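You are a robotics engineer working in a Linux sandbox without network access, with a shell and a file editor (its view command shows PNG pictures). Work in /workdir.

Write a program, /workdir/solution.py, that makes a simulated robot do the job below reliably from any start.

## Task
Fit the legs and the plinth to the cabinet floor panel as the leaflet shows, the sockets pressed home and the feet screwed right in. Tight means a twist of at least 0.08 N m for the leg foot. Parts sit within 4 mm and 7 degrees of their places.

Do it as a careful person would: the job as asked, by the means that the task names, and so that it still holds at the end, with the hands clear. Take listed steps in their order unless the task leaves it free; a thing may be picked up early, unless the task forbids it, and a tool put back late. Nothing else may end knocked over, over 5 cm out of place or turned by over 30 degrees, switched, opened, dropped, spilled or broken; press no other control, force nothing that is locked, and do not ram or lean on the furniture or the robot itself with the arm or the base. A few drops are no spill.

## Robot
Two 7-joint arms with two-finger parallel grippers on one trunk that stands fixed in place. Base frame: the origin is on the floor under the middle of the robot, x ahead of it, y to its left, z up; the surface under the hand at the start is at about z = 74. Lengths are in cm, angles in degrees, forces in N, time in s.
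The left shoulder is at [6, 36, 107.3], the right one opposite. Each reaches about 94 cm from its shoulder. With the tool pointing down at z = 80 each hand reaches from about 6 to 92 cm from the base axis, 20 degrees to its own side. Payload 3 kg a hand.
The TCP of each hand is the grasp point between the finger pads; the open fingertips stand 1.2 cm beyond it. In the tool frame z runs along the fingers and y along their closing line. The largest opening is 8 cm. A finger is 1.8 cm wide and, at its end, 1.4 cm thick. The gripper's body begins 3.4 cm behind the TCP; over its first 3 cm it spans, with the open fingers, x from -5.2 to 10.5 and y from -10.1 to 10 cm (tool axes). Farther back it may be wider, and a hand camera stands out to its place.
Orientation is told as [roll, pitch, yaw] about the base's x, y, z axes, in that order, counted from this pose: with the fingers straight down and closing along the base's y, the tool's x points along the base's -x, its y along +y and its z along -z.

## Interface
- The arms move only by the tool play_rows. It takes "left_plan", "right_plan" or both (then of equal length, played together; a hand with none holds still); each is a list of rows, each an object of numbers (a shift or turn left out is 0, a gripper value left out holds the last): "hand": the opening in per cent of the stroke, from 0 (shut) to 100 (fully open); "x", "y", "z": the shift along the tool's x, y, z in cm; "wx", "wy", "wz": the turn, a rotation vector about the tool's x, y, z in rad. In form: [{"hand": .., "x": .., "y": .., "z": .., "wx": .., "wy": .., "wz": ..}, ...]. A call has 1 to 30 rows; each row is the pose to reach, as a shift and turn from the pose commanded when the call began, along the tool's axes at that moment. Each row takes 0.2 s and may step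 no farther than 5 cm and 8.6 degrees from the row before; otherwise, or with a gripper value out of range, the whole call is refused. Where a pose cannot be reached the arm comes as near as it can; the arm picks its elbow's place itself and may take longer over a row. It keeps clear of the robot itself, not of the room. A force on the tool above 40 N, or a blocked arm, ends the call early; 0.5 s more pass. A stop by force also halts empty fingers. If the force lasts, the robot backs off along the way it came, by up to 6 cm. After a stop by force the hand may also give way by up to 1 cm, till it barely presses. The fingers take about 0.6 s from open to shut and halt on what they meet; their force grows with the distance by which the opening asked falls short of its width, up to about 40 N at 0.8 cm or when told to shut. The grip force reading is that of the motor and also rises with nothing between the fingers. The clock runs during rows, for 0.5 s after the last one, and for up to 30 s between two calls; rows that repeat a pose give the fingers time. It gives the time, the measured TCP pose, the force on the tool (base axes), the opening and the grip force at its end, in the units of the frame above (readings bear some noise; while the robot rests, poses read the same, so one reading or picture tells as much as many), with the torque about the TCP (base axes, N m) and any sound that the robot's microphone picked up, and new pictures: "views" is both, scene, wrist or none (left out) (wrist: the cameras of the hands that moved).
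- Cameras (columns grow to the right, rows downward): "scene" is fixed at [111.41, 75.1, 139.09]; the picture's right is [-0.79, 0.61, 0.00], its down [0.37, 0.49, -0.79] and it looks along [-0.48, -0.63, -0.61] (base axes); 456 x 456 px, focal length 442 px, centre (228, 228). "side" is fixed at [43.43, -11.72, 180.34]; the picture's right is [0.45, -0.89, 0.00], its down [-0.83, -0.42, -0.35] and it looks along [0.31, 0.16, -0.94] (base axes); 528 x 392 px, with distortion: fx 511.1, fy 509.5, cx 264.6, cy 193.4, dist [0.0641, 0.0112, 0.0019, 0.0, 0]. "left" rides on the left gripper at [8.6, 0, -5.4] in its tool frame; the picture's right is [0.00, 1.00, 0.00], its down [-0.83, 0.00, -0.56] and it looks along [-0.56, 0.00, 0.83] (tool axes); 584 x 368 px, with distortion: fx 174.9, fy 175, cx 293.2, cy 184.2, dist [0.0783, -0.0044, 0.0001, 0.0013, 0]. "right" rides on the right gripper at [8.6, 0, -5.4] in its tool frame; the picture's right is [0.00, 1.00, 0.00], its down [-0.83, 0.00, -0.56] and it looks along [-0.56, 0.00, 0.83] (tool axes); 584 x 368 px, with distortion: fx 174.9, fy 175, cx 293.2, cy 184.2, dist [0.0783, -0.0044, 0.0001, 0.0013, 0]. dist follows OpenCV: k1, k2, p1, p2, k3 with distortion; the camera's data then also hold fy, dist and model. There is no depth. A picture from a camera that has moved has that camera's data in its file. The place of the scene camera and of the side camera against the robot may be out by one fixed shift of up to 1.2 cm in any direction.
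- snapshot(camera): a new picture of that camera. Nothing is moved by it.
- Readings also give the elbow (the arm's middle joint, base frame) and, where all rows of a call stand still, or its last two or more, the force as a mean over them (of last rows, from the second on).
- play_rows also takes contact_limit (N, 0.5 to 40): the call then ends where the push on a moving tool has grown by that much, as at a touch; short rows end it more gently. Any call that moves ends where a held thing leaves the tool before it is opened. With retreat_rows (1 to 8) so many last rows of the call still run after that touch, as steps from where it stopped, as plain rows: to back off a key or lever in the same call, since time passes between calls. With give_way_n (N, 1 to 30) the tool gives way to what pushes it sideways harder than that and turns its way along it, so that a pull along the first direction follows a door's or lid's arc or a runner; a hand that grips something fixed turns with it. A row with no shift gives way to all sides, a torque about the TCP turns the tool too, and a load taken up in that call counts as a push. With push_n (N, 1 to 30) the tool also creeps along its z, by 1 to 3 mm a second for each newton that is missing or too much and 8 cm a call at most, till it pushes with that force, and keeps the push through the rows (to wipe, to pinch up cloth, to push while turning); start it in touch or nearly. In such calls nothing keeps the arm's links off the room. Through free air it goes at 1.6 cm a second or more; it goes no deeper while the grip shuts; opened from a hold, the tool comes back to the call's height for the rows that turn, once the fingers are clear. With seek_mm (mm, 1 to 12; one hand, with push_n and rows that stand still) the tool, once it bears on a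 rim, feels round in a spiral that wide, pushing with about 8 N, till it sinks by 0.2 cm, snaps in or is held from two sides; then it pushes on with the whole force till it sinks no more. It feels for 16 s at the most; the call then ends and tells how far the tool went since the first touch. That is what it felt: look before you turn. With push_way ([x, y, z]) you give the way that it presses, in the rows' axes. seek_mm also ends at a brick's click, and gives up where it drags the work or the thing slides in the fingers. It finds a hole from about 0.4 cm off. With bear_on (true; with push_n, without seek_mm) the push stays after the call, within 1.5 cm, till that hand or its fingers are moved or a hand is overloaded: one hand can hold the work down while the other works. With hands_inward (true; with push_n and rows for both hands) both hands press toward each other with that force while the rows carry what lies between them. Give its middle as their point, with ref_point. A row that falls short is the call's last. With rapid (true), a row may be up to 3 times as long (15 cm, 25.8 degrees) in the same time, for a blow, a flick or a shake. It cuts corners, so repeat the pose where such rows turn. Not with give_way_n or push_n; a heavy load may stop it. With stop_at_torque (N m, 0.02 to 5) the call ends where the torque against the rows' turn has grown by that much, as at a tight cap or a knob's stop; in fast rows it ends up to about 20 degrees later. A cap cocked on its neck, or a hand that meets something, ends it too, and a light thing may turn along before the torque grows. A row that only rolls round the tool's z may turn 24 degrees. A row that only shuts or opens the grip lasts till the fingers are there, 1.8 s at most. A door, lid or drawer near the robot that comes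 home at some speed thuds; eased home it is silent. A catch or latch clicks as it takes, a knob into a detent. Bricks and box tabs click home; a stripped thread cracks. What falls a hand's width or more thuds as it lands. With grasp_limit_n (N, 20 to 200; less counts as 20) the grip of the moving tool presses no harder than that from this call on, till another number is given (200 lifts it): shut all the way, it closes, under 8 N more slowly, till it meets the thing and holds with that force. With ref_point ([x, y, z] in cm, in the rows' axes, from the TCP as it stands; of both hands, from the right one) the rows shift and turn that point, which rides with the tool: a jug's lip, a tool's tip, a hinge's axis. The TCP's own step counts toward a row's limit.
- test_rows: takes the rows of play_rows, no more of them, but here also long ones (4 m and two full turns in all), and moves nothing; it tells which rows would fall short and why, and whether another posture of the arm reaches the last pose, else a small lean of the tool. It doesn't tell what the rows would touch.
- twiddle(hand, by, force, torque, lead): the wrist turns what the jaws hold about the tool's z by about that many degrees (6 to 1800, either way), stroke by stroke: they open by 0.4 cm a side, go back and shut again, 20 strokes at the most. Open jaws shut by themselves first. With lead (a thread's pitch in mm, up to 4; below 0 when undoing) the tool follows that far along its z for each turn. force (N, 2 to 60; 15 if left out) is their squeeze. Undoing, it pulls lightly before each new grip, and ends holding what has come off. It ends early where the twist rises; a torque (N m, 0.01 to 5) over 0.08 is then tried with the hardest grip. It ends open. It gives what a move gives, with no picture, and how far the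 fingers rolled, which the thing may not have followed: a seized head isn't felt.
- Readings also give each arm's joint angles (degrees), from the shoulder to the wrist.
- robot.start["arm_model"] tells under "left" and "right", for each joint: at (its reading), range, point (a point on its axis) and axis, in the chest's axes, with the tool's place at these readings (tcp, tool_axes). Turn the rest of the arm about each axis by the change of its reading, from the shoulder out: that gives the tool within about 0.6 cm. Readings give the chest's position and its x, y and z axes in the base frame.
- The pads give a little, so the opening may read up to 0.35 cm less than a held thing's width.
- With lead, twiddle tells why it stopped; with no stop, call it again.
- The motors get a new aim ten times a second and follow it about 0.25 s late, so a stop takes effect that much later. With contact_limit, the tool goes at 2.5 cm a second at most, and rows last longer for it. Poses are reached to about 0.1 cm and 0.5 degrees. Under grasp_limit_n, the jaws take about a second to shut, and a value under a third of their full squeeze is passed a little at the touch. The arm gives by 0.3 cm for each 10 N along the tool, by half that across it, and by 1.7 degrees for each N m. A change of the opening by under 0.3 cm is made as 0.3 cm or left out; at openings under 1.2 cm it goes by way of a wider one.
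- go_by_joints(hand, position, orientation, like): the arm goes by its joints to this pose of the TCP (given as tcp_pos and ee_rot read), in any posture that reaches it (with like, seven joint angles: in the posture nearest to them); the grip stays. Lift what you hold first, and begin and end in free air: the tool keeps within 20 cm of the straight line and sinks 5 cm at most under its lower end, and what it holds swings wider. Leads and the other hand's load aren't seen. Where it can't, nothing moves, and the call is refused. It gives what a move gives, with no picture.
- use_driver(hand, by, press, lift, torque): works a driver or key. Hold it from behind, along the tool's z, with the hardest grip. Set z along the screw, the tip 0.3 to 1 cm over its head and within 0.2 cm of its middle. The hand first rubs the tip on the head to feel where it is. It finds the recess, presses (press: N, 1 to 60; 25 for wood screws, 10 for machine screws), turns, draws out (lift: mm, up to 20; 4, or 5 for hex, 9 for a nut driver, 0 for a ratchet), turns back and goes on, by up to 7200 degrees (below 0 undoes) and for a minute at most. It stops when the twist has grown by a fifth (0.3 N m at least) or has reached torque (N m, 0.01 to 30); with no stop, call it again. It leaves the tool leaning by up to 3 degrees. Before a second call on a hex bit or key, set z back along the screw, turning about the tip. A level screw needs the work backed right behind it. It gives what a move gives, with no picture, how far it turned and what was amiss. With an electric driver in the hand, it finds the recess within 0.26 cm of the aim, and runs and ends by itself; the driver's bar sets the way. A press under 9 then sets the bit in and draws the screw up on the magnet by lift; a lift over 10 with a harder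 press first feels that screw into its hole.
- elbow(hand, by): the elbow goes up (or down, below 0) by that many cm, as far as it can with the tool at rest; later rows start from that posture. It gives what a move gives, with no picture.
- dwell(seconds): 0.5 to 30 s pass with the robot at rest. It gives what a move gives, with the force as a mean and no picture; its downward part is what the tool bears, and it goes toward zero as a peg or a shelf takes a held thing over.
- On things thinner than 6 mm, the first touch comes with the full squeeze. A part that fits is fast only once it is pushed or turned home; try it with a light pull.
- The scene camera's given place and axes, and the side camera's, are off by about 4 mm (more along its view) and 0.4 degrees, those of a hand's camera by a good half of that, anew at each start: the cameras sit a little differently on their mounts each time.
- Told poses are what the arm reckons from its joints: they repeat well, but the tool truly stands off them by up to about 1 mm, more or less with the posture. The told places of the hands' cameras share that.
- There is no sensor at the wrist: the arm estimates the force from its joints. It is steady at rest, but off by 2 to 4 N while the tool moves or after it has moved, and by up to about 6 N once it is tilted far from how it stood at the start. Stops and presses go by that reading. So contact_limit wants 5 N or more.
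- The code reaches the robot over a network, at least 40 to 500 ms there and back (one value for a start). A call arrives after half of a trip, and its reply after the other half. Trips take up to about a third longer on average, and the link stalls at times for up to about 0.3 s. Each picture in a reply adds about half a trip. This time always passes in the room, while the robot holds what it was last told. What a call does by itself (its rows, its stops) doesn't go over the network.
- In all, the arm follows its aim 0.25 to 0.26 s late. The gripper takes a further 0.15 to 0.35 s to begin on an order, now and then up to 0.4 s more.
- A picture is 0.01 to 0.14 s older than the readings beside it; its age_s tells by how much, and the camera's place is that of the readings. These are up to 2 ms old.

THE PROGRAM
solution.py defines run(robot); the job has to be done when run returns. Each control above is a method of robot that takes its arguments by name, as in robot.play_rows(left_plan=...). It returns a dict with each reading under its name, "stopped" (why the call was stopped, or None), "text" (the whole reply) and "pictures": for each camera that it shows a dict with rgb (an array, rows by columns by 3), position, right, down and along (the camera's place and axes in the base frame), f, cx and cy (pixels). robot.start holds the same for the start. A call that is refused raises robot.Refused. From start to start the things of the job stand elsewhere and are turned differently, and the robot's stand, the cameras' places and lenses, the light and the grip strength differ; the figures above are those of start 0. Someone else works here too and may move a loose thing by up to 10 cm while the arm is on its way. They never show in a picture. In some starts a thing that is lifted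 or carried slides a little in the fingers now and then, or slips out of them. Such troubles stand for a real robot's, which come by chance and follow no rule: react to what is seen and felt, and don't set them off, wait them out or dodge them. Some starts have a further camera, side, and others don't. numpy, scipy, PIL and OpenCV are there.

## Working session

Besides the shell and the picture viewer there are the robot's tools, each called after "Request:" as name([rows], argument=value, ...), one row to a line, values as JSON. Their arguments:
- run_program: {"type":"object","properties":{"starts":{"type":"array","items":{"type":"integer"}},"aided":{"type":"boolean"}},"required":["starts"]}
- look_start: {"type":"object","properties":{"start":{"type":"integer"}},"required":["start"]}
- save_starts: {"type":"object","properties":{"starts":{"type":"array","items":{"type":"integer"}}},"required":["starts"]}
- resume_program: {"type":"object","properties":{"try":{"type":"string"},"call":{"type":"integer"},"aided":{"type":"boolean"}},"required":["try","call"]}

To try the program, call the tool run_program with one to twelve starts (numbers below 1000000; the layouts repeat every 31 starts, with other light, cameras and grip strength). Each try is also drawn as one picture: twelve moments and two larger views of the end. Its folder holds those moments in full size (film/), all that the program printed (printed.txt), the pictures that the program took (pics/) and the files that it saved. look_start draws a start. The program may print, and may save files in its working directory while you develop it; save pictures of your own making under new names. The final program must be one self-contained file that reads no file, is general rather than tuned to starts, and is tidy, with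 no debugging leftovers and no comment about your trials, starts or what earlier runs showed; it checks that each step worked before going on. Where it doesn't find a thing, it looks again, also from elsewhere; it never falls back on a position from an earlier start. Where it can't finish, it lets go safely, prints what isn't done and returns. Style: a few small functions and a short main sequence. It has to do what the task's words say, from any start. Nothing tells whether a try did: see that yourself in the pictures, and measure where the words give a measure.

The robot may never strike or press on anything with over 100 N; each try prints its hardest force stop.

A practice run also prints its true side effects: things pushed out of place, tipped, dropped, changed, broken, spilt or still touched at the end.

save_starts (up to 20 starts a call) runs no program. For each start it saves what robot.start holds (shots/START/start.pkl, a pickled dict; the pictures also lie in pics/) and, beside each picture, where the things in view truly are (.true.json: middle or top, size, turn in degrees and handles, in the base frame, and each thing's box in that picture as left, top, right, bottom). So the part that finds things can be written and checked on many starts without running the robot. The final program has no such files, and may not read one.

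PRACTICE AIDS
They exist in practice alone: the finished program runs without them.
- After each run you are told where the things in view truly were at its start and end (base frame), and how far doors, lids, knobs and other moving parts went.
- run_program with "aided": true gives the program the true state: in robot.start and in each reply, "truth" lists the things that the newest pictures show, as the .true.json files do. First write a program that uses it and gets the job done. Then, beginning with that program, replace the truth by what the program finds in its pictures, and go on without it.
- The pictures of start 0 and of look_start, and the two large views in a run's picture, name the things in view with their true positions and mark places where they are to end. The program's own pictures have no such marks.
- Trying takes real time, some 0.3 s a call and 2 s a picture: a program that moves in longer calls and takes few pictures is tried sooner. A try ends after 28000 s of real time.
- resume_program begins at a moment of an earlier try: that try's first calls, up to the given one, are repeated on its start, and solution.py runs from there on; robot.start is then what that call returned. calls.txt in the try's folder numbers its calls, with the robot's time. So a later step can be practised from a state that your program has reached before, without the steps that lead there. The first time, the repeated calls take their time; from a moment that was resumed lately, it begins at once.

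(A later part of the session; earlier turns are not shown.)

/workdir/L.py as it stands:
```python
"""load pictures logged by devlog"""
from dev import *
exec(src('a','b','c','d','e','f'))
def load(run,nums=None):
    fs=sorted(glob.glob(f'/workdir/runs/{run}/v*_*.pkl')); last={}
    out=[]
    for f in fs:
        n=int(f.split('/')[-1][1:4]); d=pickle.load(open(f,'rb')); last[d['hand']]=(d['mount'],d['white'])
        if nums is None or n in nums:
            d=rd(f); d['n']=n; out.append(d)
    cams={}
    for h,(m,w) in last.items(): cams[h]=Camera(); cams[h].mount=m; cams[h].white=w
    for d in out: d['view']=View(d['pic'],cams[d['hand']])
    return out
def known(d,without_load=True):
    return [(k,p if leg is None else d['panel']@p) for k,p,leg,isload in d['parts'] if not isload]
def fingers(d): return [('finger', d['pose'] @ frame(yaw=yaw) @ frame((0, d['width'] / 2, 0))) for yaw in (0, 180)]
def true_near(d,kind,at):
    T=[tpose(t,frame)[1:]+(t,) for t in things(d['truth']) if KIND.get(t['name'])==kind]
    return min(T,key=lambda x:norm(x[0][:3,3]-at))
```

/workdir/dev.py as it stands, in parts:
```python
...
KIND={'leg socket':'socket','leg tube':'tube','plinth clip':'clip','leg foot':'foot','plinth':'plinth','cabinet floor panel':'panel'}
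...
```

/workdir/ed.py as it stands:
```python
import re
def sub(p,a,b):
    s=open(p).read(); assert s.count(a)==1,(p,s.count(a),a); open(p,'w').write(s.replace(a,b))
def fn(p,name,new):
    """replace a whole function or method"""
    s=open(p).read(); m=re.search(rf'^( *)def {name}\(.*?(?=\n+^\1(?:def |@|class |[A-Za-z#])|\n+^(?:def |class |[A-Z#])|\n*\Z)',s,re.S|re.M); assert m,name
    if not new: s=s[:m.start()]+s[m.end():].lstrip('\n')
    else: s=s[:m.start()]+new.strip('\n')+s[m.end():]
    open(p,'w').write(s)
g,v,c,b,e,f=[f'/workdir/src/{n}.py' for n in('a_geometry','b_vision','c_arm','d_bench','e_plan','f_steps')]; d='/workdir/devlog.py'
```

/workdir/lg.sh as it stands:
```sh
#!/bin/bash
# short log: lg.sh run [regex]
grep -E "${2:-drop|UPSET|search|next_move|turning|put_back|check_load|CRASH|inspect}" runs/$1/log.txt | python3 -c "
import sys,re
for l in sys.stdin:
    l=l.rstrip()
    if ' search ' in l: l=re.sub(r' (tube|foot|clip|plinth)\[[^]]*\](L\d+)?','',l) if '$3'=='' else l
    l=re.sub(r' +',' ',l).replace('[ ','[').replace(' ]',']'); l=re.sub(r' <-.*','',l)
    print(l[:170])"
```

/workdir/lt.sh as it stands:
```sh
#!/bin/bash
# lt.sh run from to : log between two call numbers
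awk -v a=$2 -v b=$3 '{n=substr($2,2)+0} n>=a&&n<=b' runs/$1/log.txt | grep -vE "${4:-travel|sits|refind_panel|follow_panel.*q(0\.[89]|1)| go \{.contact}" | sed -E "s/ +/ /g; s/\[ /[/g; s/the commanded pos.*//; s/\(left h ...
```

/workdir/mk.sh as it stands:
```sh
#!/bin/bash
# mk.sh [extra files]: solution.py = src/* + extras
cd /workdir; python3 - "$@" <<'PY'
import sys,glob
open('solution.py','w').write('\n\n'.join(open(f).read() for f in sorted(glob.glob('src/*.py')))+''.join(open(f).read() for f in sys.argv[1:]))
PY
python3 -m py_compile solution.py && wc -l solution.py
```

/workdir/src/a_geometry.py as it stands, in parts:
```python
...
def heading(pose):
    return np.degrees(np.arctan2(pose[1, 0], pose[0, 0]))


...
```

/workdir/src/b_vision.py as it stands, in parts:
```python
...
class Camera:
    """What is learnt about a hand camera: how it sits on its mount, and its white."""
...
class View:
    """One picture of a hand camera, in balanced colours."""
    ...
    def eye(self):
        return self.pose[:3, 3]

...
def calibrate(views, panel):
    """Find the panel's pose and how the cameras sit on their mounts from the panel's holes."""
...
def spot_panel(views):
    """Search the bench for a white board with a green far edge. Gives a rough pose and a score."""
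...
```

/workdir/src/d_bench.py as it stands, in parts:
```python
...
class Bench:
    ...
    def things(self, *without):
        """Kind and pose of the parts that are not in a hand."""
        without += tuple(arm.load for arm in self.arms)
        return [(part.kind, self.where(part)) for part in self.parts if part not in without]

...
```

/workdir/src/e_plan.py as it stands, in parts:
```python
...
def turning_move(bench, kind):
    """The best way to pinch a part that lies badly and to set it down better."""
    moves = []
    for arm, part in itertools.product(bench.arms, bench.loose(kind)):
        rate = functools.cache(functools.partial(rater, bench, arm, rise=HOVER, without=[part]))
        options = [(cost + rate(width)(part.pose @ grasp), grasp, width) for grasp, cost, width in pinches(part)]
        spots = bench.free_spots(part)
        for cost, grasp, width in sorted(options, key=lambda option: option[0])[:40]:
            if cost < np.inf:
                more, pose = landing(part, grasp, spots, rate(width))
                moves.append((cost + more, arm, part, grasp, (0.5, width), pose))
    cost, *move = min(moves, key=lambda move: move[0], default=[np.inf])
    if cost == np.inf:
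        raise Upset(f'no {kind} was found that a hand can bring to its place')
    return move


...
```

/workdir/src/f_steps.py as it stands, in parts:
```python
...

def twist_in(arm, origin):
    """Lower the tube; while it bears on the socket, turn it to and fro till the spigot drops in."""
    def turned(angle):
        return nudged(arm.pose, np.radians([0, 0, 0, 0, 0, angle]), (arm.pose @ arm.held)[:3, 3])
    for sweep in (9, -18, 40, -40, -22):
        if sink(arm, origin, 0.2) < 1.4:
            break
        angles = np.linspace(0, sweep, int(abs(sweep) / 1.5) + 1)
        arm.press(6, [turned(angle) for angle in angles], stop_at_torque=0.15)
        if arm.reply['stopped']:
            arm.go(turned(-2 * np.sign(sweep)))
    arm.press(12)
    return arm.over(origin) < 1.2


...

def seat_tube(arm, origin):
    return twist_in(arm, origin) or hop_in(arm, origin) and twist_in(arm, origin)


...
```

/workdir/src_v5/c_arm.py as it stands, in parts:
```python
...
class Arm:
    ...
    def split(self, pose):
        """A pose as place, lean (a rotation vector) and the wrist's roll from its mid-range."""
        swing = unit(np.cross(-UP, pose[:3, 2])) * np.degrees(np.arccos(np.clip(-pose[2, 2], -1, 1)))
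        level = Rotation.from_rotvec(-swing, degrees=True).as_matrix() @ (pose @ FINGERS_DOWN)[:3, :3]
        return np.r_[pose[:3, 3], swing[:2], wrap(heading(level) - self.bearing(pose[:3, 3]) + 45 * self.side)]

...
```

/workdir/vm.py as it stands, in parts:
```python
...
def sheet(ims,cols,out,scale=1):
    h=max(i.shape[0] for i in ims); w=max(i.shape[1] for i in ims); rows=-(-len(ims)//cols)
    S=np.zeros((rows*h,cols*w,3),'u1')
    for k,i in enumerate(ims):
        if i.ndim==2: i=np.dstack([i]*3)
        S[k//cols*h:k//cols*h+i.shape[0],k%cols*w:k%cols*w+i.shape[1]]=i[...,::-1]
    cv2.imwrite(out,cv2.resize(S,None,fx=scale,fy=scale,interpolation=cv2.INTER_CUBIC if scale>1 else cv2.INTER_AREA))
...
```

```bash
cd /workdir && python3 - <<'E'
from ed import *
sub(e,"option[0])[:40]:","option[0])[:100]:")
E
python3 h39.py | cut -c1-150; python3 h15.py 2>&1 | cut -c1-110 | grep -v tube
```

```text
36 0; 12 0; 12 0; 36 0; at[ 84. -31.  78.] dir-94 | r pick 50 land 52 over 6 y9 | direct 0.2 pick 6 seat 0 1s
at[ 70. -38.  76.] dir-89 | r pick 40 land 50 over 9 y11 | direct 0.2 pick 9 seat 0 2s
at[ 57. -33.  79.] dir-11 | r pick 40 land 50 over 1 y10 | direct 0.0 pick 1 seat 0 2s
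at[76. 13. 77.] dir-139 NONE 0s
at[ 86. -42.  76.] dir-170 | r pick 40 land 50 over 10 y9 | direct 0.4 pick 10 seat 0 1s
at[ 71. -36.  76.] dir-129 | r pick 40 land 50 over 9 y11 | direct 0.2 pick 9 seat 0 1s
at[51.  5. 80.] dir-29 | l pick 40 land 50 over 1 y59 | direct 0.3 pick 1 seat 0 2s
at[ 75. -36.  76.] dir-63 | r pick 10 land 10 over 90 y13 | l pick 40 land 50 over 3 y10 | direct 0.0 pick 3 seat 0 2s
at[ 83. -29.  76.] dir-144 | r pick 0 land 0 over 90 y-29 | r pick 40 land 50 over 4 y17 | direct 0.0 pick 4 seat 0 3s
at[ 72. -14.  79.] dir-27 NONE 1s
at[ 57. -37.  76.] dir73 | r pick 0 land 0 over 90 y-30 | r pick 40 land 50 over 3 y16 | direct 0.6 pick 9 seat 12 3s
at[73. 28. 77.] dir-139 NONE 1s
at[ 81. -14.  79.] dir-172 | l pick 40 land 50 over 2 y16 | direct 0.2 pick 2 seat 0 3s
at[ 56. -33.  76.] dir14 | r pick 0 land 0 over 90 y-30 | r pick 40 land 50 over 4 y16 | direct 0.5 pick 8 seat 12 4s
at[71. -3. 79.] dir-37 NONE 1s
at[ 56. -32.  76.] dir-60 | r pick 40 land 50 over 0 y16 | direct 0.0 pick 0 seat 0 2s
6.451148610675871 39.99999999999999 0.10591959953308105
socket 30,0 at[67. 39.] yaw52 turn pick 20 land 20 over 30 askew 14 w7.5 y6 1s
socket 25,90 at[78. -6.] yaw-118 direct 1.3 pick 16 seat 12 0s
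socket 118,0 at[75.  1.] yaw18 turn pick 40 land 30 over 48 askew 2 w6.0 y6 12s
socket 122,90 at[55. 25.] yaw-76 turn pick 40 land 50 over 32 askew 3 w5.0 y6 11s
socket 180,0 at[63. 28.] yaw-71 turn pick 40 land 30 over 110 askew 0 w4.5 y7 10s
socket 30,0 at[ 64. -13.] yaw94 direct 1.5 pick 18 seat 12 0s
socket 25,90 at[66. 41.] yaw76 NONE 0s
socket 118,0 at[72. 10.] yaw-80 turn pick 20 land 50 over 48 askew 0 w6.0 y6 12s
socket 122,90 at[59. 40.] yaw-84 turn pick 30 land 50 over 67 askew 43 w6.5 y6 1s
socket 180,0 at[58. 16.] yaw100 turn pick 40 land 50 over 90 askew 0 w4.5 y5 11s
socket 30,0 at[70. 37.] yaw14 turn pick 10 land 10 over 30 askew 30 w5.5 y6 2s
socket 25,90 at[67.  5.] yaw112 direct 1.3 pick 16 seat 12 0s
socket 118,0 at[70. 32.] yaw33 turn pick 30 land 50 over 38 askew 3 w6.0 y6 6s
socket 122,90 at[61. 31.] yaw-87 turn pick 40 land 50 over 32 askew 3 w5.0 y6 9s
socket 180,0 at[67. 25.] yaw-127 turn pick 40 land 30 over 110 askew 0 w6.0 y7 9s
foot 55,0 at[ 74. -21.] yaw-144 direct 3.8 pick 27 seat 28 0s
foot 180,0 at[ 72. -14.] yaw-160 turn pick 50 land 30 over 100 askew 0 w5.5 y33 6s
foot 55,0 at[ 68. -17.] yaw156 direct 4.0 pick 29 seat 28 0s
foot 180,0 at[70. 40.] yaw66 turn pick 20 land 50 over 110 askew 0 w5.5 y33 0s
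foot 55,0 at[ 64. -15.] yaw125 direct 4.3 pick 27 seat 28 0s
foot 180,0 at[67. 35.] yaw99 turn pick 30 land 50 over 100 askew 0 w5.5 y33 4s
clip 0,0 at[77.  8.] yaw-9 NONE 0s
clip 25,90 at[63. 29.] yaw153 direct 1.3 pick 17 seat 8 0s
clip 0,0 at[76.  6.] yaw155 NONE 0s
clip 25,90 at[73. 41.] yaw-137 turn pick 30 land 30 over 25 askew 17 w6.0 y35 0s
```

```bash
cd /workdir && ./mk.sh devlog.py xt.py
```

```text
1590 solution.py
```

Request:
run_program(starts=[337,340,17,5,9,2], aided=true)

```text
start 337: the program ran to its end; ended at 1004 s after 458 calls; force stops 0; side effects: none; picture: runs/030_start337/film.png
truly, at the start (base frame, cm): cabinet floor panel middle [71.1, 7.0, 74.9], turned -89.0 degrees; leg tube middle [84.5, -11.3, 80.2], turned -89.0 degrees; leg tube middle [84.6, -17.3, 80.2], turned -89.0 degrees; leg tube middle [84.6, -23.3, 80.2], turned -89.0 degrees; leg tube middle [84.7, -29.3, 80.2], turned -89.0 degrees; plinth clip middle [81.9, 37.4, 77.1], turned -92.0 degrees; plinth clip middle [81.6, 28.4, 77.1], turned -92.0 degrees; plinth middle [74.7, 44.7, 83.6], turned -2.0 degrees; leg socket middle [65.0, 38.0, 77.1], turned -92.0 degrees; leg foot middle [66.1, -15.5, 76.1], turned -89.0 degrees; leg socket middle [64.7, 29.0, 77.1], turned -92.0 degrees; leg foot middle [66.2, -25.5, 76.1], turned -89.0 degrees; leg socket middle [73.0, 37.7, 77.1], turned -92.0 degrees; leg foot middle [75.1, -15.4, 76.1], turned -89.0 degrees; leg socket middle [72.7, 28.7, 77.1], turned -92.0 degrees; leg foot middle [75.2, -25.4, 76.1], turned -89.0 degrees
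truly, at the end (base frame, cm): cabinet floor panel middle [66.5, 7.5, 74.9], turned -88.0 degrees; leg tube middle [57.1, -1.6, 82.0], turned -88.0 degrees; leg tube middle [56.5, 16.0, 82.0], turned -147.0 degrees; leg tube middle [74.3, -1.0, 82.0], turned -148.0 degrees; leg tube middle [73.7, 16.6, 82.0], turned -87.0 degrees; plinth clip middle [81.9, 37.4, 77.1], turned -92.0 degrees; plinth clip middle [81.6, 28.4, 77.1], turned -92.0 degrees; plinth middle [74.7, 44.7, 83.6], turned -2.0 degrees; leg socket middle [74.3, -1.0, 76.5], turned 92.0 degrees; leg foot middle [66.1, -15.5, 76.1], turned -89.0 degrees; leg socket middle [57.1, -1.6, 76.5], turned -88.0 degrees; leg foot middle [66.2, -25.5, 76.1], turned -89.0 degrees; leg socket middle [73.7, 16.6, 76.5], turned -88.0 degrees; leg foot middle [75.1, -15.4, 76.1], turned -89.0 degrees; leg socket middle [56.5, 16.0, 76.5], turned -88.0 degrees; leg foot middle [75.2, -25.4, 76.1], turned -89.0 degrees
Trouble: the left hand did not get there: stopped in row 5 (left hand): the held thing left the tool.
Trouble: forced.
Trouble: a tube has slipped out of the jaws.
Not done: 2 x clip, 4 x foot, 1 x plinth

start 340: the program ran to its end; ended at 750 s after 397 calls; force stops 0; side effects: none; picture: runs/030_start340/film.png
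truly, at the start (base frame, cm): cabinet floor panel middle [69.5, 9.1, 74.9], turned -90.0 degrees; leg tube middle [83.0, -11.5, 80.2], turned -90.0 degrees; leg tube middle [83.0, -17.5, 80.2], turned -90.0 degrees; leg tube middle [83.0, -23.5, 80.2], turned -90.0 degrees; leg tube middle [83.0, -29.5, 80.2], turned -90.0 degrees; plinth clip middle [76.6, 41.2, 77.1], turned -83.0 degrees; plinth clip middle [77.6, 32.3, 77.1], turned -83.0 degrees; plinth middle [68.4, 47.4, 83.6], turned 7.0 degrees; leg socket middle [59.8, 39.2, 77.1], turned -83.0 degrees; leg foot middle [64.5, -15.5, 76.1], turned -90.0 degrees; leg socket middle [60.9, 30.3, 77.1], turned -83.0 degrees; leg foot middle [64.4, -33.4, 75.8], turned -99.0 degrees; leg socket middle [67.8, 40.2, 77.1], turned -83.0 degrees; leg foot middle [73.5, -15.5, 76.1], turned -90.0 degrees; leg socket middle [68.8, 31.2, 77.1], turned -83.0 degrees; leg foot middle [73.5, -25.5, 76.1], turned -90.0 degrees
truly, at the end (base frame, cm): cabinet floor panel middle [67.5, 9.5, 74.9], turned -89.0 degrees; leg tube middle [57.9, 0.6, 82.0], turned -88.0 degrees; leg tube middle [74.9, 18.4, 82.0], turned -92.0 degrees; leg tube middle [75.1, 0.8, 82.0], turned -150.0 degrees; leg tube middle [57.7, 18.1, 82.0], turned -91.0 degrees; plinth clip middle [76.6, 41.2, 77.1], turned -83.0 degrees; plinth clip middle [77.6, 32.3, 77.1], turned -83.0 degrees; plinth middle [68.4, 47.4, 83.6], turned 7.0 degrees; leg socket middle [75.1, 0.8, 76.6], turned 91.0 degrees; leg foot middle [64.5, -15.5, 76.1], turned -90.0 degrees; leg socket middle [57.9, 0.5, 76.5], turned -89.0 degrees; leg foot middle [64.4, -33.4, 75.8], turned -99.0 degrees; leg socket middle [74.9, 18.4, 76.6], turned 91.0 degrees; leg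 foot middle [73.5, -15.5, 76.1], turned -90.0 degrees; leg socket middle [57.7, 18.1, 76.5], turned -89.0 degrees; leg foot middle [73.5, -25.5, 76.1], turned -90.0 degrees
Trouble: forced.
Trouble: a tube has slipped out of the jaws.
Not done: 2 x clip, 4 x foot, 1 x plinth

start 17: the program ran to its end; ended at 1385 s after 615 calls; force stops 0; side effects: none; picture: runs/030_start17/film.png
truly, at the start (base frame, cm): cabinet floor panel middle [71.2, 8.1, 74.9], turned -88.0 degrees; leg tube middle [85.6, -13.1, 80.2], turned -94.0 degrees; leg tube middle [85.2, -19.0, 80.2], turned -94.0 degrees; leg tube middle [84.8, -25.0, 80.2], turned -94.0 degrees; leg tube middle [84.4, -31.0, 80.2], turned -94.0 degrees; plinth clip middle [81.8, 40.3, 77.1], turned -82.0 degrees; plinth clip middle [83.0, 31.4, 77.1], turned -82.0 degrees; plinth middle [73.5, 46.3, 83.6], turned 8.0 degrees; leg socket middle [65.1, 38.0, 77.1], turned -82.0 degrees; leg foot middle [66.8, -15.9, 76.1], turned -94.0 degrees; leg socket middle [66.3, 29.1, 77.1], turned -82.0 degrees; leg foot middle [64.8, -33.7, 75.8], turned 8.0 degrees; leg socket middle [73.0, 39.1, 77.1], turned -82.0 degrees; leg foot middle [75.8, -16.4, 76.1], turned -94.0 degrees; leg socket middle [74.2, 30.2, 77.1], turned -82.0 degrees; leg foot middle [75.2, -26.4, 76.1], turned -94.0 degrees
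truly, at the end (base frame, cm): cabinet floor panel middle [67.2, 8.5, 74.9], turned -87.0 degrees; leg tube middle [57.1, 16.8, 82.0], turned -28.0 degrees; leg tube middle [75.1, 0.1, 82.0], turned -149.0 degrees; leg tube middle [75.1, -20.9, 78.0], turned -82.0 degrees; leg tube middle [74.3, 17.6, 82.0], turned -86.0 degrees; plinth clip middle [81.8, 40.3, 77.1], turned -82.0 degrees; plinth clip middle [83.0, 31.4, 77.1], turned -82.0 degrees; plinth middle [73.5, 46.3, 83.6], turned 8.0 degrees; leg socket middle [75.2, 0.1, 76.6], turned 93.0 degrees; leg foot middle [66.8, -15.9, 76.1], turned -94.0 degrees; leg socket middle [58.0, -0.7, 76.6], turned -87.0 degrees; leg foot middle [64.8, -33.7, 75.8], turned 8.0 degrees; leg socket middle [74.3, 17.7, 76.6], turned 93.0 degrees; leg foot middle [75.8, -16.4, 76.1], turned -94.0 degrees; leg socket middle [57.1, 16.8, 76.5], turned -87.0 degrees; leg foot middle [75.2, -26.4, 76.1], turned -94.0 degrees
Trouble: forced.
Trouble: a tube has slipped out of the jaws.
Trouble: no tube was found that a hand can bring to its place.
Trouble: no tube was found that a hand can bring to its place.
Trouble: no tube was found that a hand can bring to its place.
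Trouble: no tube was found that a hand can bring to its place.
Trouble: no tube was found that a hand can bring to its place.
Trouble: no tube was found that a hand can bring to its place.
Trouble: no tube was found that a hand can bring to its place.
Trouble: no tube was found that a hand can bring to its place.
Trouble: no tube was found that a hand can bring to its place.
Trouble: no tube was found that a hand can bring to its place.
Not done: 1 x tube, 2 x clip, 4 x foot, 1 x plinth

start 5: the program ran to its end; ended at 1055 s after 510 calls; force stops 0; side effects: none; picture: runs/030_start5/film.png
truly, at the start (base frame, cm): cabinet floor panel middle [72.5, 13.9, 74.9], turned -93.0 degrees; leg tube middle [84.6, -6.0, 80.2], turned -91.0 degrees; leg tube middle [84.4, -12.0, 80.2], turned -91.0 degrees; leg tube middle [84.3, -18.0, 80.2], turned -91.0 degrees; leg tube middle [84.1, -24.0, 80.2], turned -91.0 degrees; plinth clip middle [81.0, 44.7, 77.1], turned -96.0 degrees; plinth clip middle [80.0, 35.7, 77.1], turned -96.0 degrees; plinth middle [74.5, 52.5, 83.6], turned -6.0 degrees; leg socket middle [64.3, 46.6, 77.1], turned -96.0 degrees; leg foot middle [66.0, -9.6, 76.1], turned -91.0 degrees; leg socket middle [63.2, 37.6, 77.1], turned -96.0 degrees; leg foot middle [65.7, -19.6, 76.1], turned -91.0 degrees; leg socket middle [72.2, 45.7, 77.1], turned -96.0 degrees; leg foot middle [75.0, -9.8, 76.1], turned -91.0 degrees; leg socket middle [71.2, 36.7, 77.1], turned -96.0 degrees; leg foot middle [70.3, -29.5, 75.7], turned 2.0 degrees
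truly, at the end (base frame, cm): cabinet floor panel middle [68.9, 14.3, 74.9], turned -92.0 degrees; leg tube middle [59.5, 23.3, 82.0], turned -90.0 degrees; leg tube middle [76.1, 5.2, 82.0], turned -153.0 degrees; leg tube middle [58.9, 5.8, 82.0], turned -32.0 degrees; leg tube middle [76.6, 22.8, 82.0], turned -91.0 degrees; plinth clip middle [81.0, 44.7, 77.1], turned -96.0 degrees; plinth clip middle [80.0, 35.7, 77.1], turned -96.0 degrees; plinth middle [74.5, 52.5, 83.6], turned -6.0 degrees; leg socket middle [76.7, 22.8, 76.5], turned 88.0 degrees; leg foot middle [66.0, -9.6, 76.1], turned -91.0 degrees; leg socket middle [59.0, 5.7, 76.6], turned -92.0 degrees; leg foot middle [65.7, -19.6, 76.1], turned -91.0 degrees; leg socket middle [76.1, 5.2, 76.5], turned 88.0 degrees; leg foot middle [75.0, -9.8, 76.1], turned -91.0 degrees; leg socket middle [59.5, 23.3, 76.6], turned -92.0 degrees; leg foot middle [70.3, -29.5, 75.7], turned 2.0 degrees
Trouble: forced.
Trouble: a tube has slipped out of the jaws.
Trouble: a tube lay badly and had to be turned over.
Trouble: a tube lay badly and had to be turned over.
Not done: 2 x clip, 4 x foot, 1 x plinth

start 9: the program ran to its end; ended at 885 s after 405 calls; force stops 0; side effects: none; picture: runs/030_start9/film.png
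truly, at the start (base frame, cm): cabinet floor panel middle [73.8, 7.3, 74.9], turned -94.0 degrees; leg tube middle [84.5, -12.9, 80.2], turned -95.0 degrees; leg tube middle [84.0, -18.9, 80.2], turned -95.0 degrees; leg tube middle [83.5, -24.9, 80.2], turned -95.0 degrees; leg tube middle [83.0, -30.8, 80.2], turned -95.0 degrees; plinth clip middle [77.3, 37.1, 77.1], turned -95.0 degrees; plinth clip middle [76.5, 28.1, 77.1], turned -95.0 degrees; plinth middle [70.5, 44.8, 83.6], turned -5.0 degrees; leg socket middle [60.5, 38.5, 77.1], turned -95.0 degrees; leg foot middle [65.7, -15.3, 76.1], turned -95.0 degrees; leg socket middle [59.7, 29.5, 77.1], turned -95.0 degrees; leg foot middle [64.9, -25.3, 76.1], turned -95.0 degrees; leg socket middle [68.4, 37.8, 77.1], turned -95.0 degrees; leg foot middle [74.7, -16.1, 76.1], turned -95.0 degrees; leg socket middle [67.7, 28.9, 77.1], turned -95.0 degrees; leg foot middle [63.5, -33.5, 75.8], turned 78.0 degrees
truly, at the end (base frame, cm): cabinet floor panel middle [67.4, 8.0, 74.9], turned -93.0 degrees; leg tube middle [57.3, -0.4, 82.0], turned -94.0 degrees; leg tube middle [58.1, 17.2, 82.0], turned -153.0 degrees; leg tube middle [75.3, 16.4, 82.0], turned -93.0 degrees; leg tube middle [74.5, -1.2, 82.0], turned -93.0 degrees; plinth clip middle [77.3, 37.1, 77.1], turned -95.0 degrees; plinth clip middle [76.5, 28.1, 77.1], turned -95.0 degrees; plinth middle [70.5, 44.8, 83.6], turned -5.0 degrees; leg socket middle [75.3, 16.4, 76.5], turned 87.0 degrees; leg foot middle [65.7, -15.3, 76.1], turned -95.0 degrees; leg socket middle [57.3, -0.4, 76.5], turned -93.0 degrees; leg foot middle [64.9, -25.3, 76.1], turned -95.0 degrees; leg socket middle [74.5, -1.2, 76.6], turned 87.0 degrees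; leg foot middle [74.7, -16.1, 76.1], turned -95.0 degrees; leg socket middle [58.1, 17.2, 76.5], turned -93.0 degrees; leg foot middle [63.5, -33.5, 75.8], turned 78.0 degrees
Trouble: forced.
Trouble: a tube has slipped out of the jaws.
Not done: 2 x clip, 4 x foot, 1 x plinth

start 2: the program ran to its end; ended at 1467 s after 679 calls; force stops 0; side effects: none; picture: runs/030_start2/film.png
truly, at the start (base frame, cm): cabinet floor panel middle [72.1, 10.7, 74.9], turned -90.0 degrees; leg tube middle [86.2, -12.9, 80.2], turned -95.0 degrees; leg tube middle [85.7, -18.9, 80.2], turned -95.0 degrees; leg tube middle [85.2, -24.9, 80.2], turned -95.0 degrees; leg tube middle [84.7, -30.9, 80.2], turned -95.0 degrees; plinth clip middle [78.7, 41.0, 77.1], turned -94.0 degrees; plinth clip middle [78.1, 32.0, 77.1], turned -94.0 degrees; plinth middle [71.9, 48.6, 83.6], turned -4.0 degrees; leg socket middle [61.9, 42.2, 77.1], turned -94.0 degrees; leg foot middle [67.4, -15.5, 76.1], turned -95.0 degrees; leg socket middle [61.2, 33.2, 77.1], turned -94.0 degrees; leg foot middle [66.6, -25.4, 76.1], turned -95.0 degrees; leg socket middle [69.9, 41.6, 77.1], turned -94.0 degrees; leg foot middle [76.4, -16.2, 76.1], turned -95.0 degrees; leg socket middle [69.2, 32.6, 77.1], turned -94.0 degrees; leg foot middle [69.5, -35.7, 75.8], turned -169.0 degrees
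truly, at the end (base frame, cm): cabinet floor panel middle [67.8, 10.9, 74.9], turned -88.0 degrees; leg tube middle [57.9, 19.4, 82.0], turned -30.0 degrees; leg tube middle [75.5, 2.3, 82.0], turned -148.0 degrees; leg tube middle [89.8, -4.6, 75.6], turned -18.0 degrees; leg tube middle [75.1, 19.9, 82.0], turned -88.0 degrees; plinth clip middle [78.7, 41.0, 77.1], turned -94.0 degrees; plinth clip middle [78.1, 32.0, 77.1], turned -94.0 degrees; plinth middle [71.8, 48.6, 83.6], turned -4.0 degrees; leg socket middle [75.5, 2.3, 76.5], turned 92.0 degrees; leg foot middle [67.4, -15.5, 76.1], turned -95.0 degrees; leg socket middle [58.3, 1.9, 76.6], turned -88.0 degrees; leg foot middle [66.6, -25.4, 76.1], turned -95.0 degrees; leg socket middle [75.1, 19.9, 76.5], turned -88.0 degrees; leg foot middle [76.4, -16.2, 76.1], turned -95.0 degrees; leg socket middle [57.9, 19.4, 76.5], turned -88.0 degrees; leg foot middle [69.5, -35.7, 75.8], turned -169.0 degrees
Trouble: the panel's holes were not made out.
Trouble: the left hand did not get there: stopped in row 8 (left hand): the held thing left the tool.
Trouble: the left hand did not get there: stopped in row 3 (left hand): the held thing left the tool.
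Trouble: forced.
Trouble: a tube has slipped out of the jaws.
Trouble: no tube was found that a hand can bring to its place.
Trouble: no tube was found that a hand can bring to its place.
Trouble: no tube was found that a hand can bring to its place.
Trouble: no tube was found that a hand can bring to its place.
Trouble: no tube was found that a hand can bring to its place.
Trouble: no tube was found that a hand can bring to its place.
Trouble: no tube was found that a hand can bring to its place.
Not done: 1 x tube, 2 x clip, 4 x foot, 1 x plinth
```

```bash
cd /workdir; for s in 337 340 17 5 9 2; do echo "== $s"; ./lg.sh 030_start$s "drop|UPSET|turning|put_back|CRASH|next_move tube" | head -24 | cut -c1-140; done
```

```text
== 337
247s #114 UPSET the left hand did not get there: stopped in row 5 (left hand): the held thing left the tool must_go
455s #199 next_move tube [84.68 -29.35 74.37] -> leg 2 right tilt 0 cost 2.1
487s #215 drop: aim off by 0.5621620813521894
553s #249 hop_in drop False
556s #250 drop: forced put-back
556s #250 UPSET forced line_up
567s #255 put_back panel[66.5 7.5 74.9]y-88t0 tube[65.3 7.2 81.6]y-110t0
665s #294 next_move tube [65.35 7.34 75.85] -> leg 0 left tilt 0 cost 0.0
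721s #321 next_move tube [84.64 -23.34 74.37] -> leg 1 right tilt 0 cost 0.6
748s #334 drop 5 9 [79.56 -12.06 99.33]
754s #338 UPSET a tube has slipped out of the jaws line_up
848s #375 next_move tube [79.57 -11.7 76.45] -> leg 1 right tilt 0 cost 0.0
904s #400 next_move tube [84.58 -17.35 74.37] -> leg 2 right tilt 12 cost 0.9
946s #425 next_move tube [84.52 -11.35 74.37] -> leg 3 right tilt 12 cost 0.7
== 340
270s #148 next_move tube [82.96 -17.53 74.38] -> leg 2 right tilt 0 cost 2.1
304s #165 drop: aim off by -0.5050221281438212
362s #201 hop_in drop False
364s #202 drop: forced put-back
364s #202 UPSET forced line_up
374s #207 put_back panel[67.5 9.5 74.9]y-89t0 tube[66.2 9.3 81.6]y-109t0
462s #246 next_move tube [66.22 9.42 75.88] -> leg 0 left tilt 0 cost 0.0
508s #269 next_move tube [82.9 -23.51 74.38] -> leg 1 right tilt 0 cost 0.1
533s #282 drop 0 9 [82.94 -23.48 90.29]
539s #286 UPSET a tube has slipped out of the jaws line_up
628s #326 next_move tube [82.96 -23.55 74.48] -> leg 1 right tilt 0 cost 0.1
673s #348 next_move tube [82.93 -29.49 74.38] -> leg 2 right tilt 0 cost 0.0
708s #370 next_move tube [82.97 -11.54 74.38] -> leg 3 right tilt 12 cost 0.7
== 17
314s #150 next_move tube [84.52 -31.04 74.38] -> leg 2 right tilt 0 cost 2.1
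349s #167 drop: aim off by 0.754419358486315
425s #203 hop_in drop False
426s #204 drop: forced put-back
426s #204 UPSET forced line_up
437s #209 put_back panel[67.2 8.5 74.9]y-87t0 tube[66.2 8.6 81.6]y-106t0
538s #248 next_move tube [66.08 8.6 75.74] -> leg 0 left tilt 0 cost 0.0
589s #271 next_move tube [84.85 -25.01 74.38] -> leg 1 right tilt 0 cost 0.6
617s #284 drop 3 10 [83.43 -21.62 98.34]
623s #288 UPSET a tube has slipped out of the jaws line_up
721s #325 next_move tube [85.25 -19.04 74.38] -> leg 1 right tilt 12 cost 0.8
776s #348 next_move tube [85.61 -13.02 74.38] -> leg 2 right tilt 12 cost 0.8
826s #377 UPSET no tube was found that a hand can bring to its place turning_move
885s #404 UPSET no tube was found that a hand can bring to its place turning_move
947s #430 UPSET no tube was found that a hand can bring to its place turning_move
1008s #456 UPSET no tube was found that a hand can bring to its place turning_move
1071s #482 UPSET no tube was found that a hand can bring to its place turning_move
1132s #508 UPSET no tube was found that a hand can bring to its place turning_move
1192s #534 UPSET no tube was found that a hand can bring to its place turning_move
1252s #560 UPSET no tube was found that a hand can bring to its place turning_move
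1312s #586 UPSET no tube was found that a hand can bring to its place turning_move
1374s #612 UPSET no tube was found that a hand can bring to its place turning_move
== 5
270s #147 next_move tube [84.05 -24.02 74.38] -> leg 3 right tilt 0 cost 2.1
299s #163 drop: aim off by -0.7239722272804101
348s #189 hop_in drop True
359s #198 next_move tube [58.93 5.81 76.2] -> leg 0 left tilt 0 cost 0.0
378s #206 drop: forced put-back
378s #206 UPSET forced line_up
388s #211 put_back panel[68.9 14.3 74.9]y-92t0 tube[67.7 14.2 81.6]y-104t0
478s #250 next_move tube [67.74 14.24 75.78] -> leg 0 left tilt 0 cost 0.0
530s #276 next_move tube [84.21 -18.03 74.38] -> leg 1 right tilt 12 cost 0.8
554s #289 drop 2 9 [84.19 -17.95 97.99]
560s #293 UPSET a tube has slipped out of the jaws line_up
651s #330 next_move tube [84.37 -12.01 74.38] -> leg 1 right tilt 12 cost 0.8
700s #353 next_move tube [84.5 -6.04 74.38] -> leg 2 right tilt 12 cost 1.7
737s #376 turning_move right pick lean 0 grip (0.5, np.float64(4.5)) to [57.04 -34.24 75.6] over 90 lean 1
769s #392 UPSET a tube lay badly and had to be turned over fit_parts
855s #428 turning_move right pick lean 40 grip (0.5, np.float64(4.5)) to [67.92 14.62 75.83] over 4 lean 49
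904s #445 put_back panel[68.9 14.3 74.9]y-92t0 tube[68.1 14.3 81.6]y-1t0
904s #445 UPSET a tube lay badly and had to be turned over fit_parts
1000s #484 next_move tube [68.11 14.38 75.79] -> leg 3 left tilt 0 cost 0.0
== 9
306s #143 next_move tube [83.49 -24.81 74.37] -> leg 2 right tilt 0 cost 2.1
343s #160 drop: aim off by -0.6531282274619259
415s #196 hop_in drop False
417s #197 drop: forced put-back
417s #197 UPSET forced line_up
428s #202 put_back panel[67.4 7.9 74.9]y-93t0 tube[66.2 7.9 81.6]y-110t0
530s #241 next_move tube [66.3 7.89 75.83] -> leg 0 left tilt 0 cost 0.0
587s #267 next_move tube [82.97 -30.82 74.38] -> leg 1 right tilt 0 cost 0.0
612s #279 drop 4 11 [80.86 -23.41 98.55]
618s #283 UPSET a tube has slipped out of the jaws line_up
716s #320 next_move tube [80.05 -20.97 76.43] -> leg 1 right tilt 0 cost 0.0
778s #348 next_move tube [84.01 -18.87 74.38] -> leg 2 right tilt 12 cost 0.9
833s #378 next_move tube [84.5 -12.9 74.38] -> leg 3 right tilt 12 cost 0.7
== 2
83s #45 UPSET the panel's holes were not made out find_panel
273s #136 UPSET the left hand did not get there: stopped in row 8 (left hand): the held thing left the tool must_go
457s #209 UPSET the left hand did not get there: stopped in row 3 (left hand): the held thing left the tool must_go
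653s #292 next_move tube [84.71 -30.99 74.38] -> leg 2 right tilt 0 cost 2.1
686s #309 drop: aim off by 0.5170422213187784
754s #344 hop_in drop False
756s #345 drop: forced put-back
756s #345 UPSET forced line_up
766s #350 put_back panel[67.8 10.9 74.9]y-88t0 tube[66.5 10.8 81.6]y-106t0
860s #389 next_move tube [66.55 10.63 75.81] -> leg 0 left tilt 0 cost 0.0
910s #415 next_move tube [85.18 -25.03 74.38] -> leg 1 right tilt 12 cost 0.8
934s #428 drop 7 10 [78.37 -5.56 100.12]
940s #432 UPSET a tube has slipped out of the jaws line_up
1032s #470 next_move tube [85.71 -18.97 74.38] -> leg 1 right tilt 12 cost 0.9
1086s #496 next_move tube [86.2 -12.99 74.38] -> leg 2 right tilt 12 cost 1.1
1121s #519 UPSET no tube was found that a hand can bring to its place turning_move
1179s #546 UPSET no tube was found that a hand can bring to its place turning_move
1236s #572 UPSET no tube was found that a hand can bring to its place turning_move
1292s #598 UPSET no tube was found that a hand can bring to its place turning_move
1349s #624 UPSET no tube was found that a hand can bring to its place turning_move
1403s #650 UPSET no tube was found that a hand can bring to its place turning_move
1456s #676 UPSET no tube was found that a hand can bring to its place turning_move
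```

```bash
cd /workdir && ./lt.sh 030_start337 200 250 | cut -c1-110; echo; ./lt.sh 030_start9 150 197 "press|travel|follow| go " | cut -c1-90;  echo; ./lt.sh 030_start17 160 204 "press|travel|follow| go " | cut -c1-90; head -12 runs/030_start2/log.txt | cut -c1-200
```

```text
#205 sight v55 moved 0.01 err[-0.01 -0.05 -0.03] yaw4.4 lean0.1/0
#207 sight v56 moved 0.01 err[-0.02 -0.04 -0.03] yaw6.2 lean0.1/0
#210 grip {} [84.64, -29.29, 83.33] F [-2.5, 0.8, 2.1] w 3.15 
#215 check_load v58 tube q0.81 w3.15 err[-0.02 -0.03 0.03] yaw-4.3 lean0.1/0
#215 drop: aim off by 0.5621620813521894
#219 sink h2.66 off[0.07 0.04]
#220 press {p6, 0.15} [56.15, 15.55, 87.33] F [-1.2, 1.8, 6.2] w 3.15 
#221 sink h2.66 off[0.04 0.11]
#222 press {p6, 0.15} [56.21, 15.45, 87.31] F [0.2, -0.1, 5.7] w 3.15 
#223 sink h2.65 off[0.1 0.02]
#224 press {p6, 0.15} [56.16, 15.46, 87.3] F [-1.6, 0.5, 2.5] w 3.15 row 3 : the torque grew by the 
#226 sink h2.65 off[0.01 0.05]
#227 press {p6, 0.15} [56.28, 15.5, 87.3] F [0.3, 0.5, 4.3] w 3.15 
#228 sink h2.65 off[0.09 0.06]
#229 press {p6, 0.15} [56.32, 15.54, 87.31] F [-0.7, 0.0, 7.0] w 3.15 
#230 press {p12} [56.33, 15.61, 87.29] F [-1.2, -1.6, 12.0] w 3.15 
#234 sink h2.63 off[-0.3 0.2]
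#237 sink h2.67 off[0.51 -0.02]
#240 sink h2.63 off[-0.51 0.35]
#243 sink h2.66 off[0.8 -0.11]
#246 sink h2.65 off[-0.85 0.44]
#249 sink h2.64 off[1.16 -0.14]
#249 hop_in drop False
#250 drop: forced put-back
#250 UPSET forced line_up

#150 sight v39 moved 0.06 err[-0.07 0.1 -0.02] yaw4.6 lean0.0/0
#152 sight v40 moved 0.02 err[-0.06 0.08 -0.02] yaw5.5 lean0.0/0
#155 grip {} [83.38, -24.81, 83.26] F [-4.3, 0.3, 2.9] w 3.14 
#160 check_load v42 tube q0.87 w3.14 err[-0.07 0.04 0.22] yaw-4.9 lean0.2/0
#160 drop: aim off by -0.6531282274619259
#164 sink h2.59 off[0.01 0.04]
#166 sink h2.59 off[0.04 0.06]
#169 sink h2.59 off[-0.05 0.01]
#172 sink h2.59 off[0.05 0.06]
#174 sink h2.60 off[0. 0.23]
#181 sink h2.59 off[-0.3 0.2]
#184 sink h2.59 off[0.46 0.2 ]
#187 sink h2.57 off[-0.58 0.19]
#190 sink h2.58 off[0.84 0.22]
#193 sink h2.57 off[-0.93 0.16]
#196 sink h2.58 off[1.15 0.26]
#196 hop_in drop False
#197 drop: forced put-back
#197 UPSET forced line_up

#162 grip {} [84.45, -31.06, 83.29] F [-2.7, 0.9, 0.6] w 3.12 
#167 check_load v42 tube q0.91 w3.12 err[0.04 -0.03 0.14] yaw2.0 lean0.4/1
#167 drop: aim off by 0.754419358486315
#171 sink h2.67 off[-0.05 0.03]
#174 sink h2.66 off[-0.04 0.09]
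#176 sink h2.65 off[0.04 0.04]
#178 sink h2.65 off[0.01 0.05]
#181 sink h2.64 off[-0.06 0.13]
#188 sink h2.63 off[-0.33 0.03]
#191 sink h2.65 off[0.39 0.31]
#194 sink h2.65 off[-0.61 -0.17]
#197 sink h2.66 off[0.66 0.48]
#200 sink h2.67 off[-0.93 -0.33]
#203 sink h2.67 off[0.96 0.65]
#203 hop_in drop False
#204 drop: forced put-back
#204 UPSET forced line_up
2s #1 travel right [ 56. -53. 104.] [-5.9, -1.5, -12.8, 125.1, -0.4, 56.3, -18.3]
25s #14 travel left [ 56.  69. 104.] [-37.2, 10.6, 4.1, 109.5, -1.2, 60.3, -32.5]
48s #25 travel right [ 56. -53. 104.] [-33.9, -1.8, 14.9, 125.5, 0.7, 55.8, -19.5]
68s #36 travel left [ 56.  69. 104.] [-38.9, 10.2, 5.9, 110.1, -1.2, 59.6, -32.4]
83s #45 UPSET the panel's holes were not made out find_panel
90s #47 travel right [ 56. -53. 104.] [-53.2, -1.7, 34.3, 125.0, 1.2, 56.2, -19.8]
115s #60 travel left [ 56.  69. 104.] [-57.1, 11.2, 25.1, 110.0, -5.3, 59.7, -29.9]
138s #71 travel right [ 56. -53. 104.] [-60.8, -1.8, 41.7, 124.9, 1.6, 56.3, -19.8]
162s #82 travel left [ 56.  69. 104.] [-41.4, 10.4, 8.5, 109.8, -1.8, 60.1, -32.1]
176s #91 find_panel err[ 0.05 -0.12  0.  ] yaw0.2 lean0.0/0
176s #91 search v34 missing 0 foot[ 66.7 -25.4  76.1] foot[ 76.4 -16.2  76.1] socket[61.3 33.  77.1] socket[69.3 32.5 77.1] plinth[71.9 48.4 83.6] foot[ 67.5 -15.4  76.1] tube[ 84.7 -31.   80.2] foot[
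176s #91 pull_needed 3.75
```

```bash
cd /workdir && python3 - <<'E'
from ed import *
fn(f,'hop_in',''); fn(f,'seat_tube',''); sub(f,'def twist_in(','def seat_tube(')
E
sed -n '/^def seat_tube/,/^def seat_clip/p' src/f_steps.py; cat > h40.py <<'E'
from L import *
run=sys.argv[1]
for nums in (range(1,18),range(18,35)):
    ds=[rd(f) for f in sorted(glob.glob(f'runs/{run}/v*_*.pkl')) if int(f.split('/')[-1][1:4]) in nums]
    if nums[0]==1: cams={h:Camera() for h in('left','right')}
    V=[View(d['pic'],cams[d['hand']]) for d in ds]; T=[t for t in things(ds[3]['truth']) if KIND.get(t['name'])=='panel'][0]
    print(T['centre'],T['yaw']+90,[c.white for c in cams.values()])
    p,s=spot_panel(V[:9]); print('spot',p[:3,3],heading(p),s)
    for _ in range(3):
        p,q=calibrate(V,p); print('cal',p[:3,3],heading(p),q,[c.mount[:3,3] for c in cams.values()])
    for c in cams.values(): c.mount=np.eye(4)
    if nums[0]==1: sheet([d['pic']['rgb'] for d in ds[1:9:2]],2,'o.png',1)
E
python3 h40.py 030_start2
```

```text
def seat_tube(arm, origin):
    """Lower the tube; while it bears on the socket, turn it to and fro till the spigot drops in."""
    def turned(angle):
        return nudged(arm.pose, np.radians([0, 0, 0, 0, 0, angle]), (arm.pose @ arm.held)[:3, 3])
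    for sweep in (9, -18, 40, -40, -22):
        if sink(arm, origin, 0.2) < 1.4:
            break
        angles = np.linspace(0, sweep, int(abs(sweep) / 1.5) + 1)
        arm.press(6, [turned(angle) for angle in angles], stop_at_torque=0.15)
        if arm.reply['stopped']:
            arm.go(turned(-2 * np.sign(sweep)))
    arm.press(12)
    return arm.over(origin) < 1.2


def seat_clip(arm, origin):
[72.1, 10.7, 74.9] 0.0 [array([1.08, 0.99, 0.92], dtype=float32), array([1.02, 1.01, 0.97], dtype=float32)]
spot [71.6  9.4 75.8] -1.0 0.8387858072916667
cal [71.95 10.31 75.8 ] 0.02531508056374662 0.46804366 [array([ 0.07, -0.02,  0.54]), array([-0.11,  0.01,  0.03])]
cal [72.15 10.59 75.8 ] 0.15879574125801874 0.92105263 [array([0.35, 0.09, 0.81]), array([-0.01,  0.02,  0.28])]
cal [72.15 10.59 75.8 ] 0.15269345961107797 0.92330825 [array([0.36, 0.1 , 0.81]), array([-0.  ,  0.  ,  0.29])]
[72.1, 10.7, 74.9] 0.0 [array([1.08, 0.99, 0.92], dtype=float32), array([1.02, 1.01, 0.97], dtype=float32)]
spot [71.6  9.8 75.8] -1.0 0.83740234375
cal [72.15 10.57 75.8 ] 0.16822898292656646 0.9125926 [array([0.33, 0.1 , 0.79]), array([-0.03,  0.01,  0.28])]
cal [72.15 10.58 75.8 ] 0.1854511607164093 0.9162963 [array([0.33, 0.1 , 0.81]), array([-0.  , -0.04,  0.28])]
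cal [72.15 10.58 75.8 ] 0.18412806587348268 0.917037 [array([0.33, 0.1 , 0.81]), array([ 0.  , -0.06,  0.28])]
```

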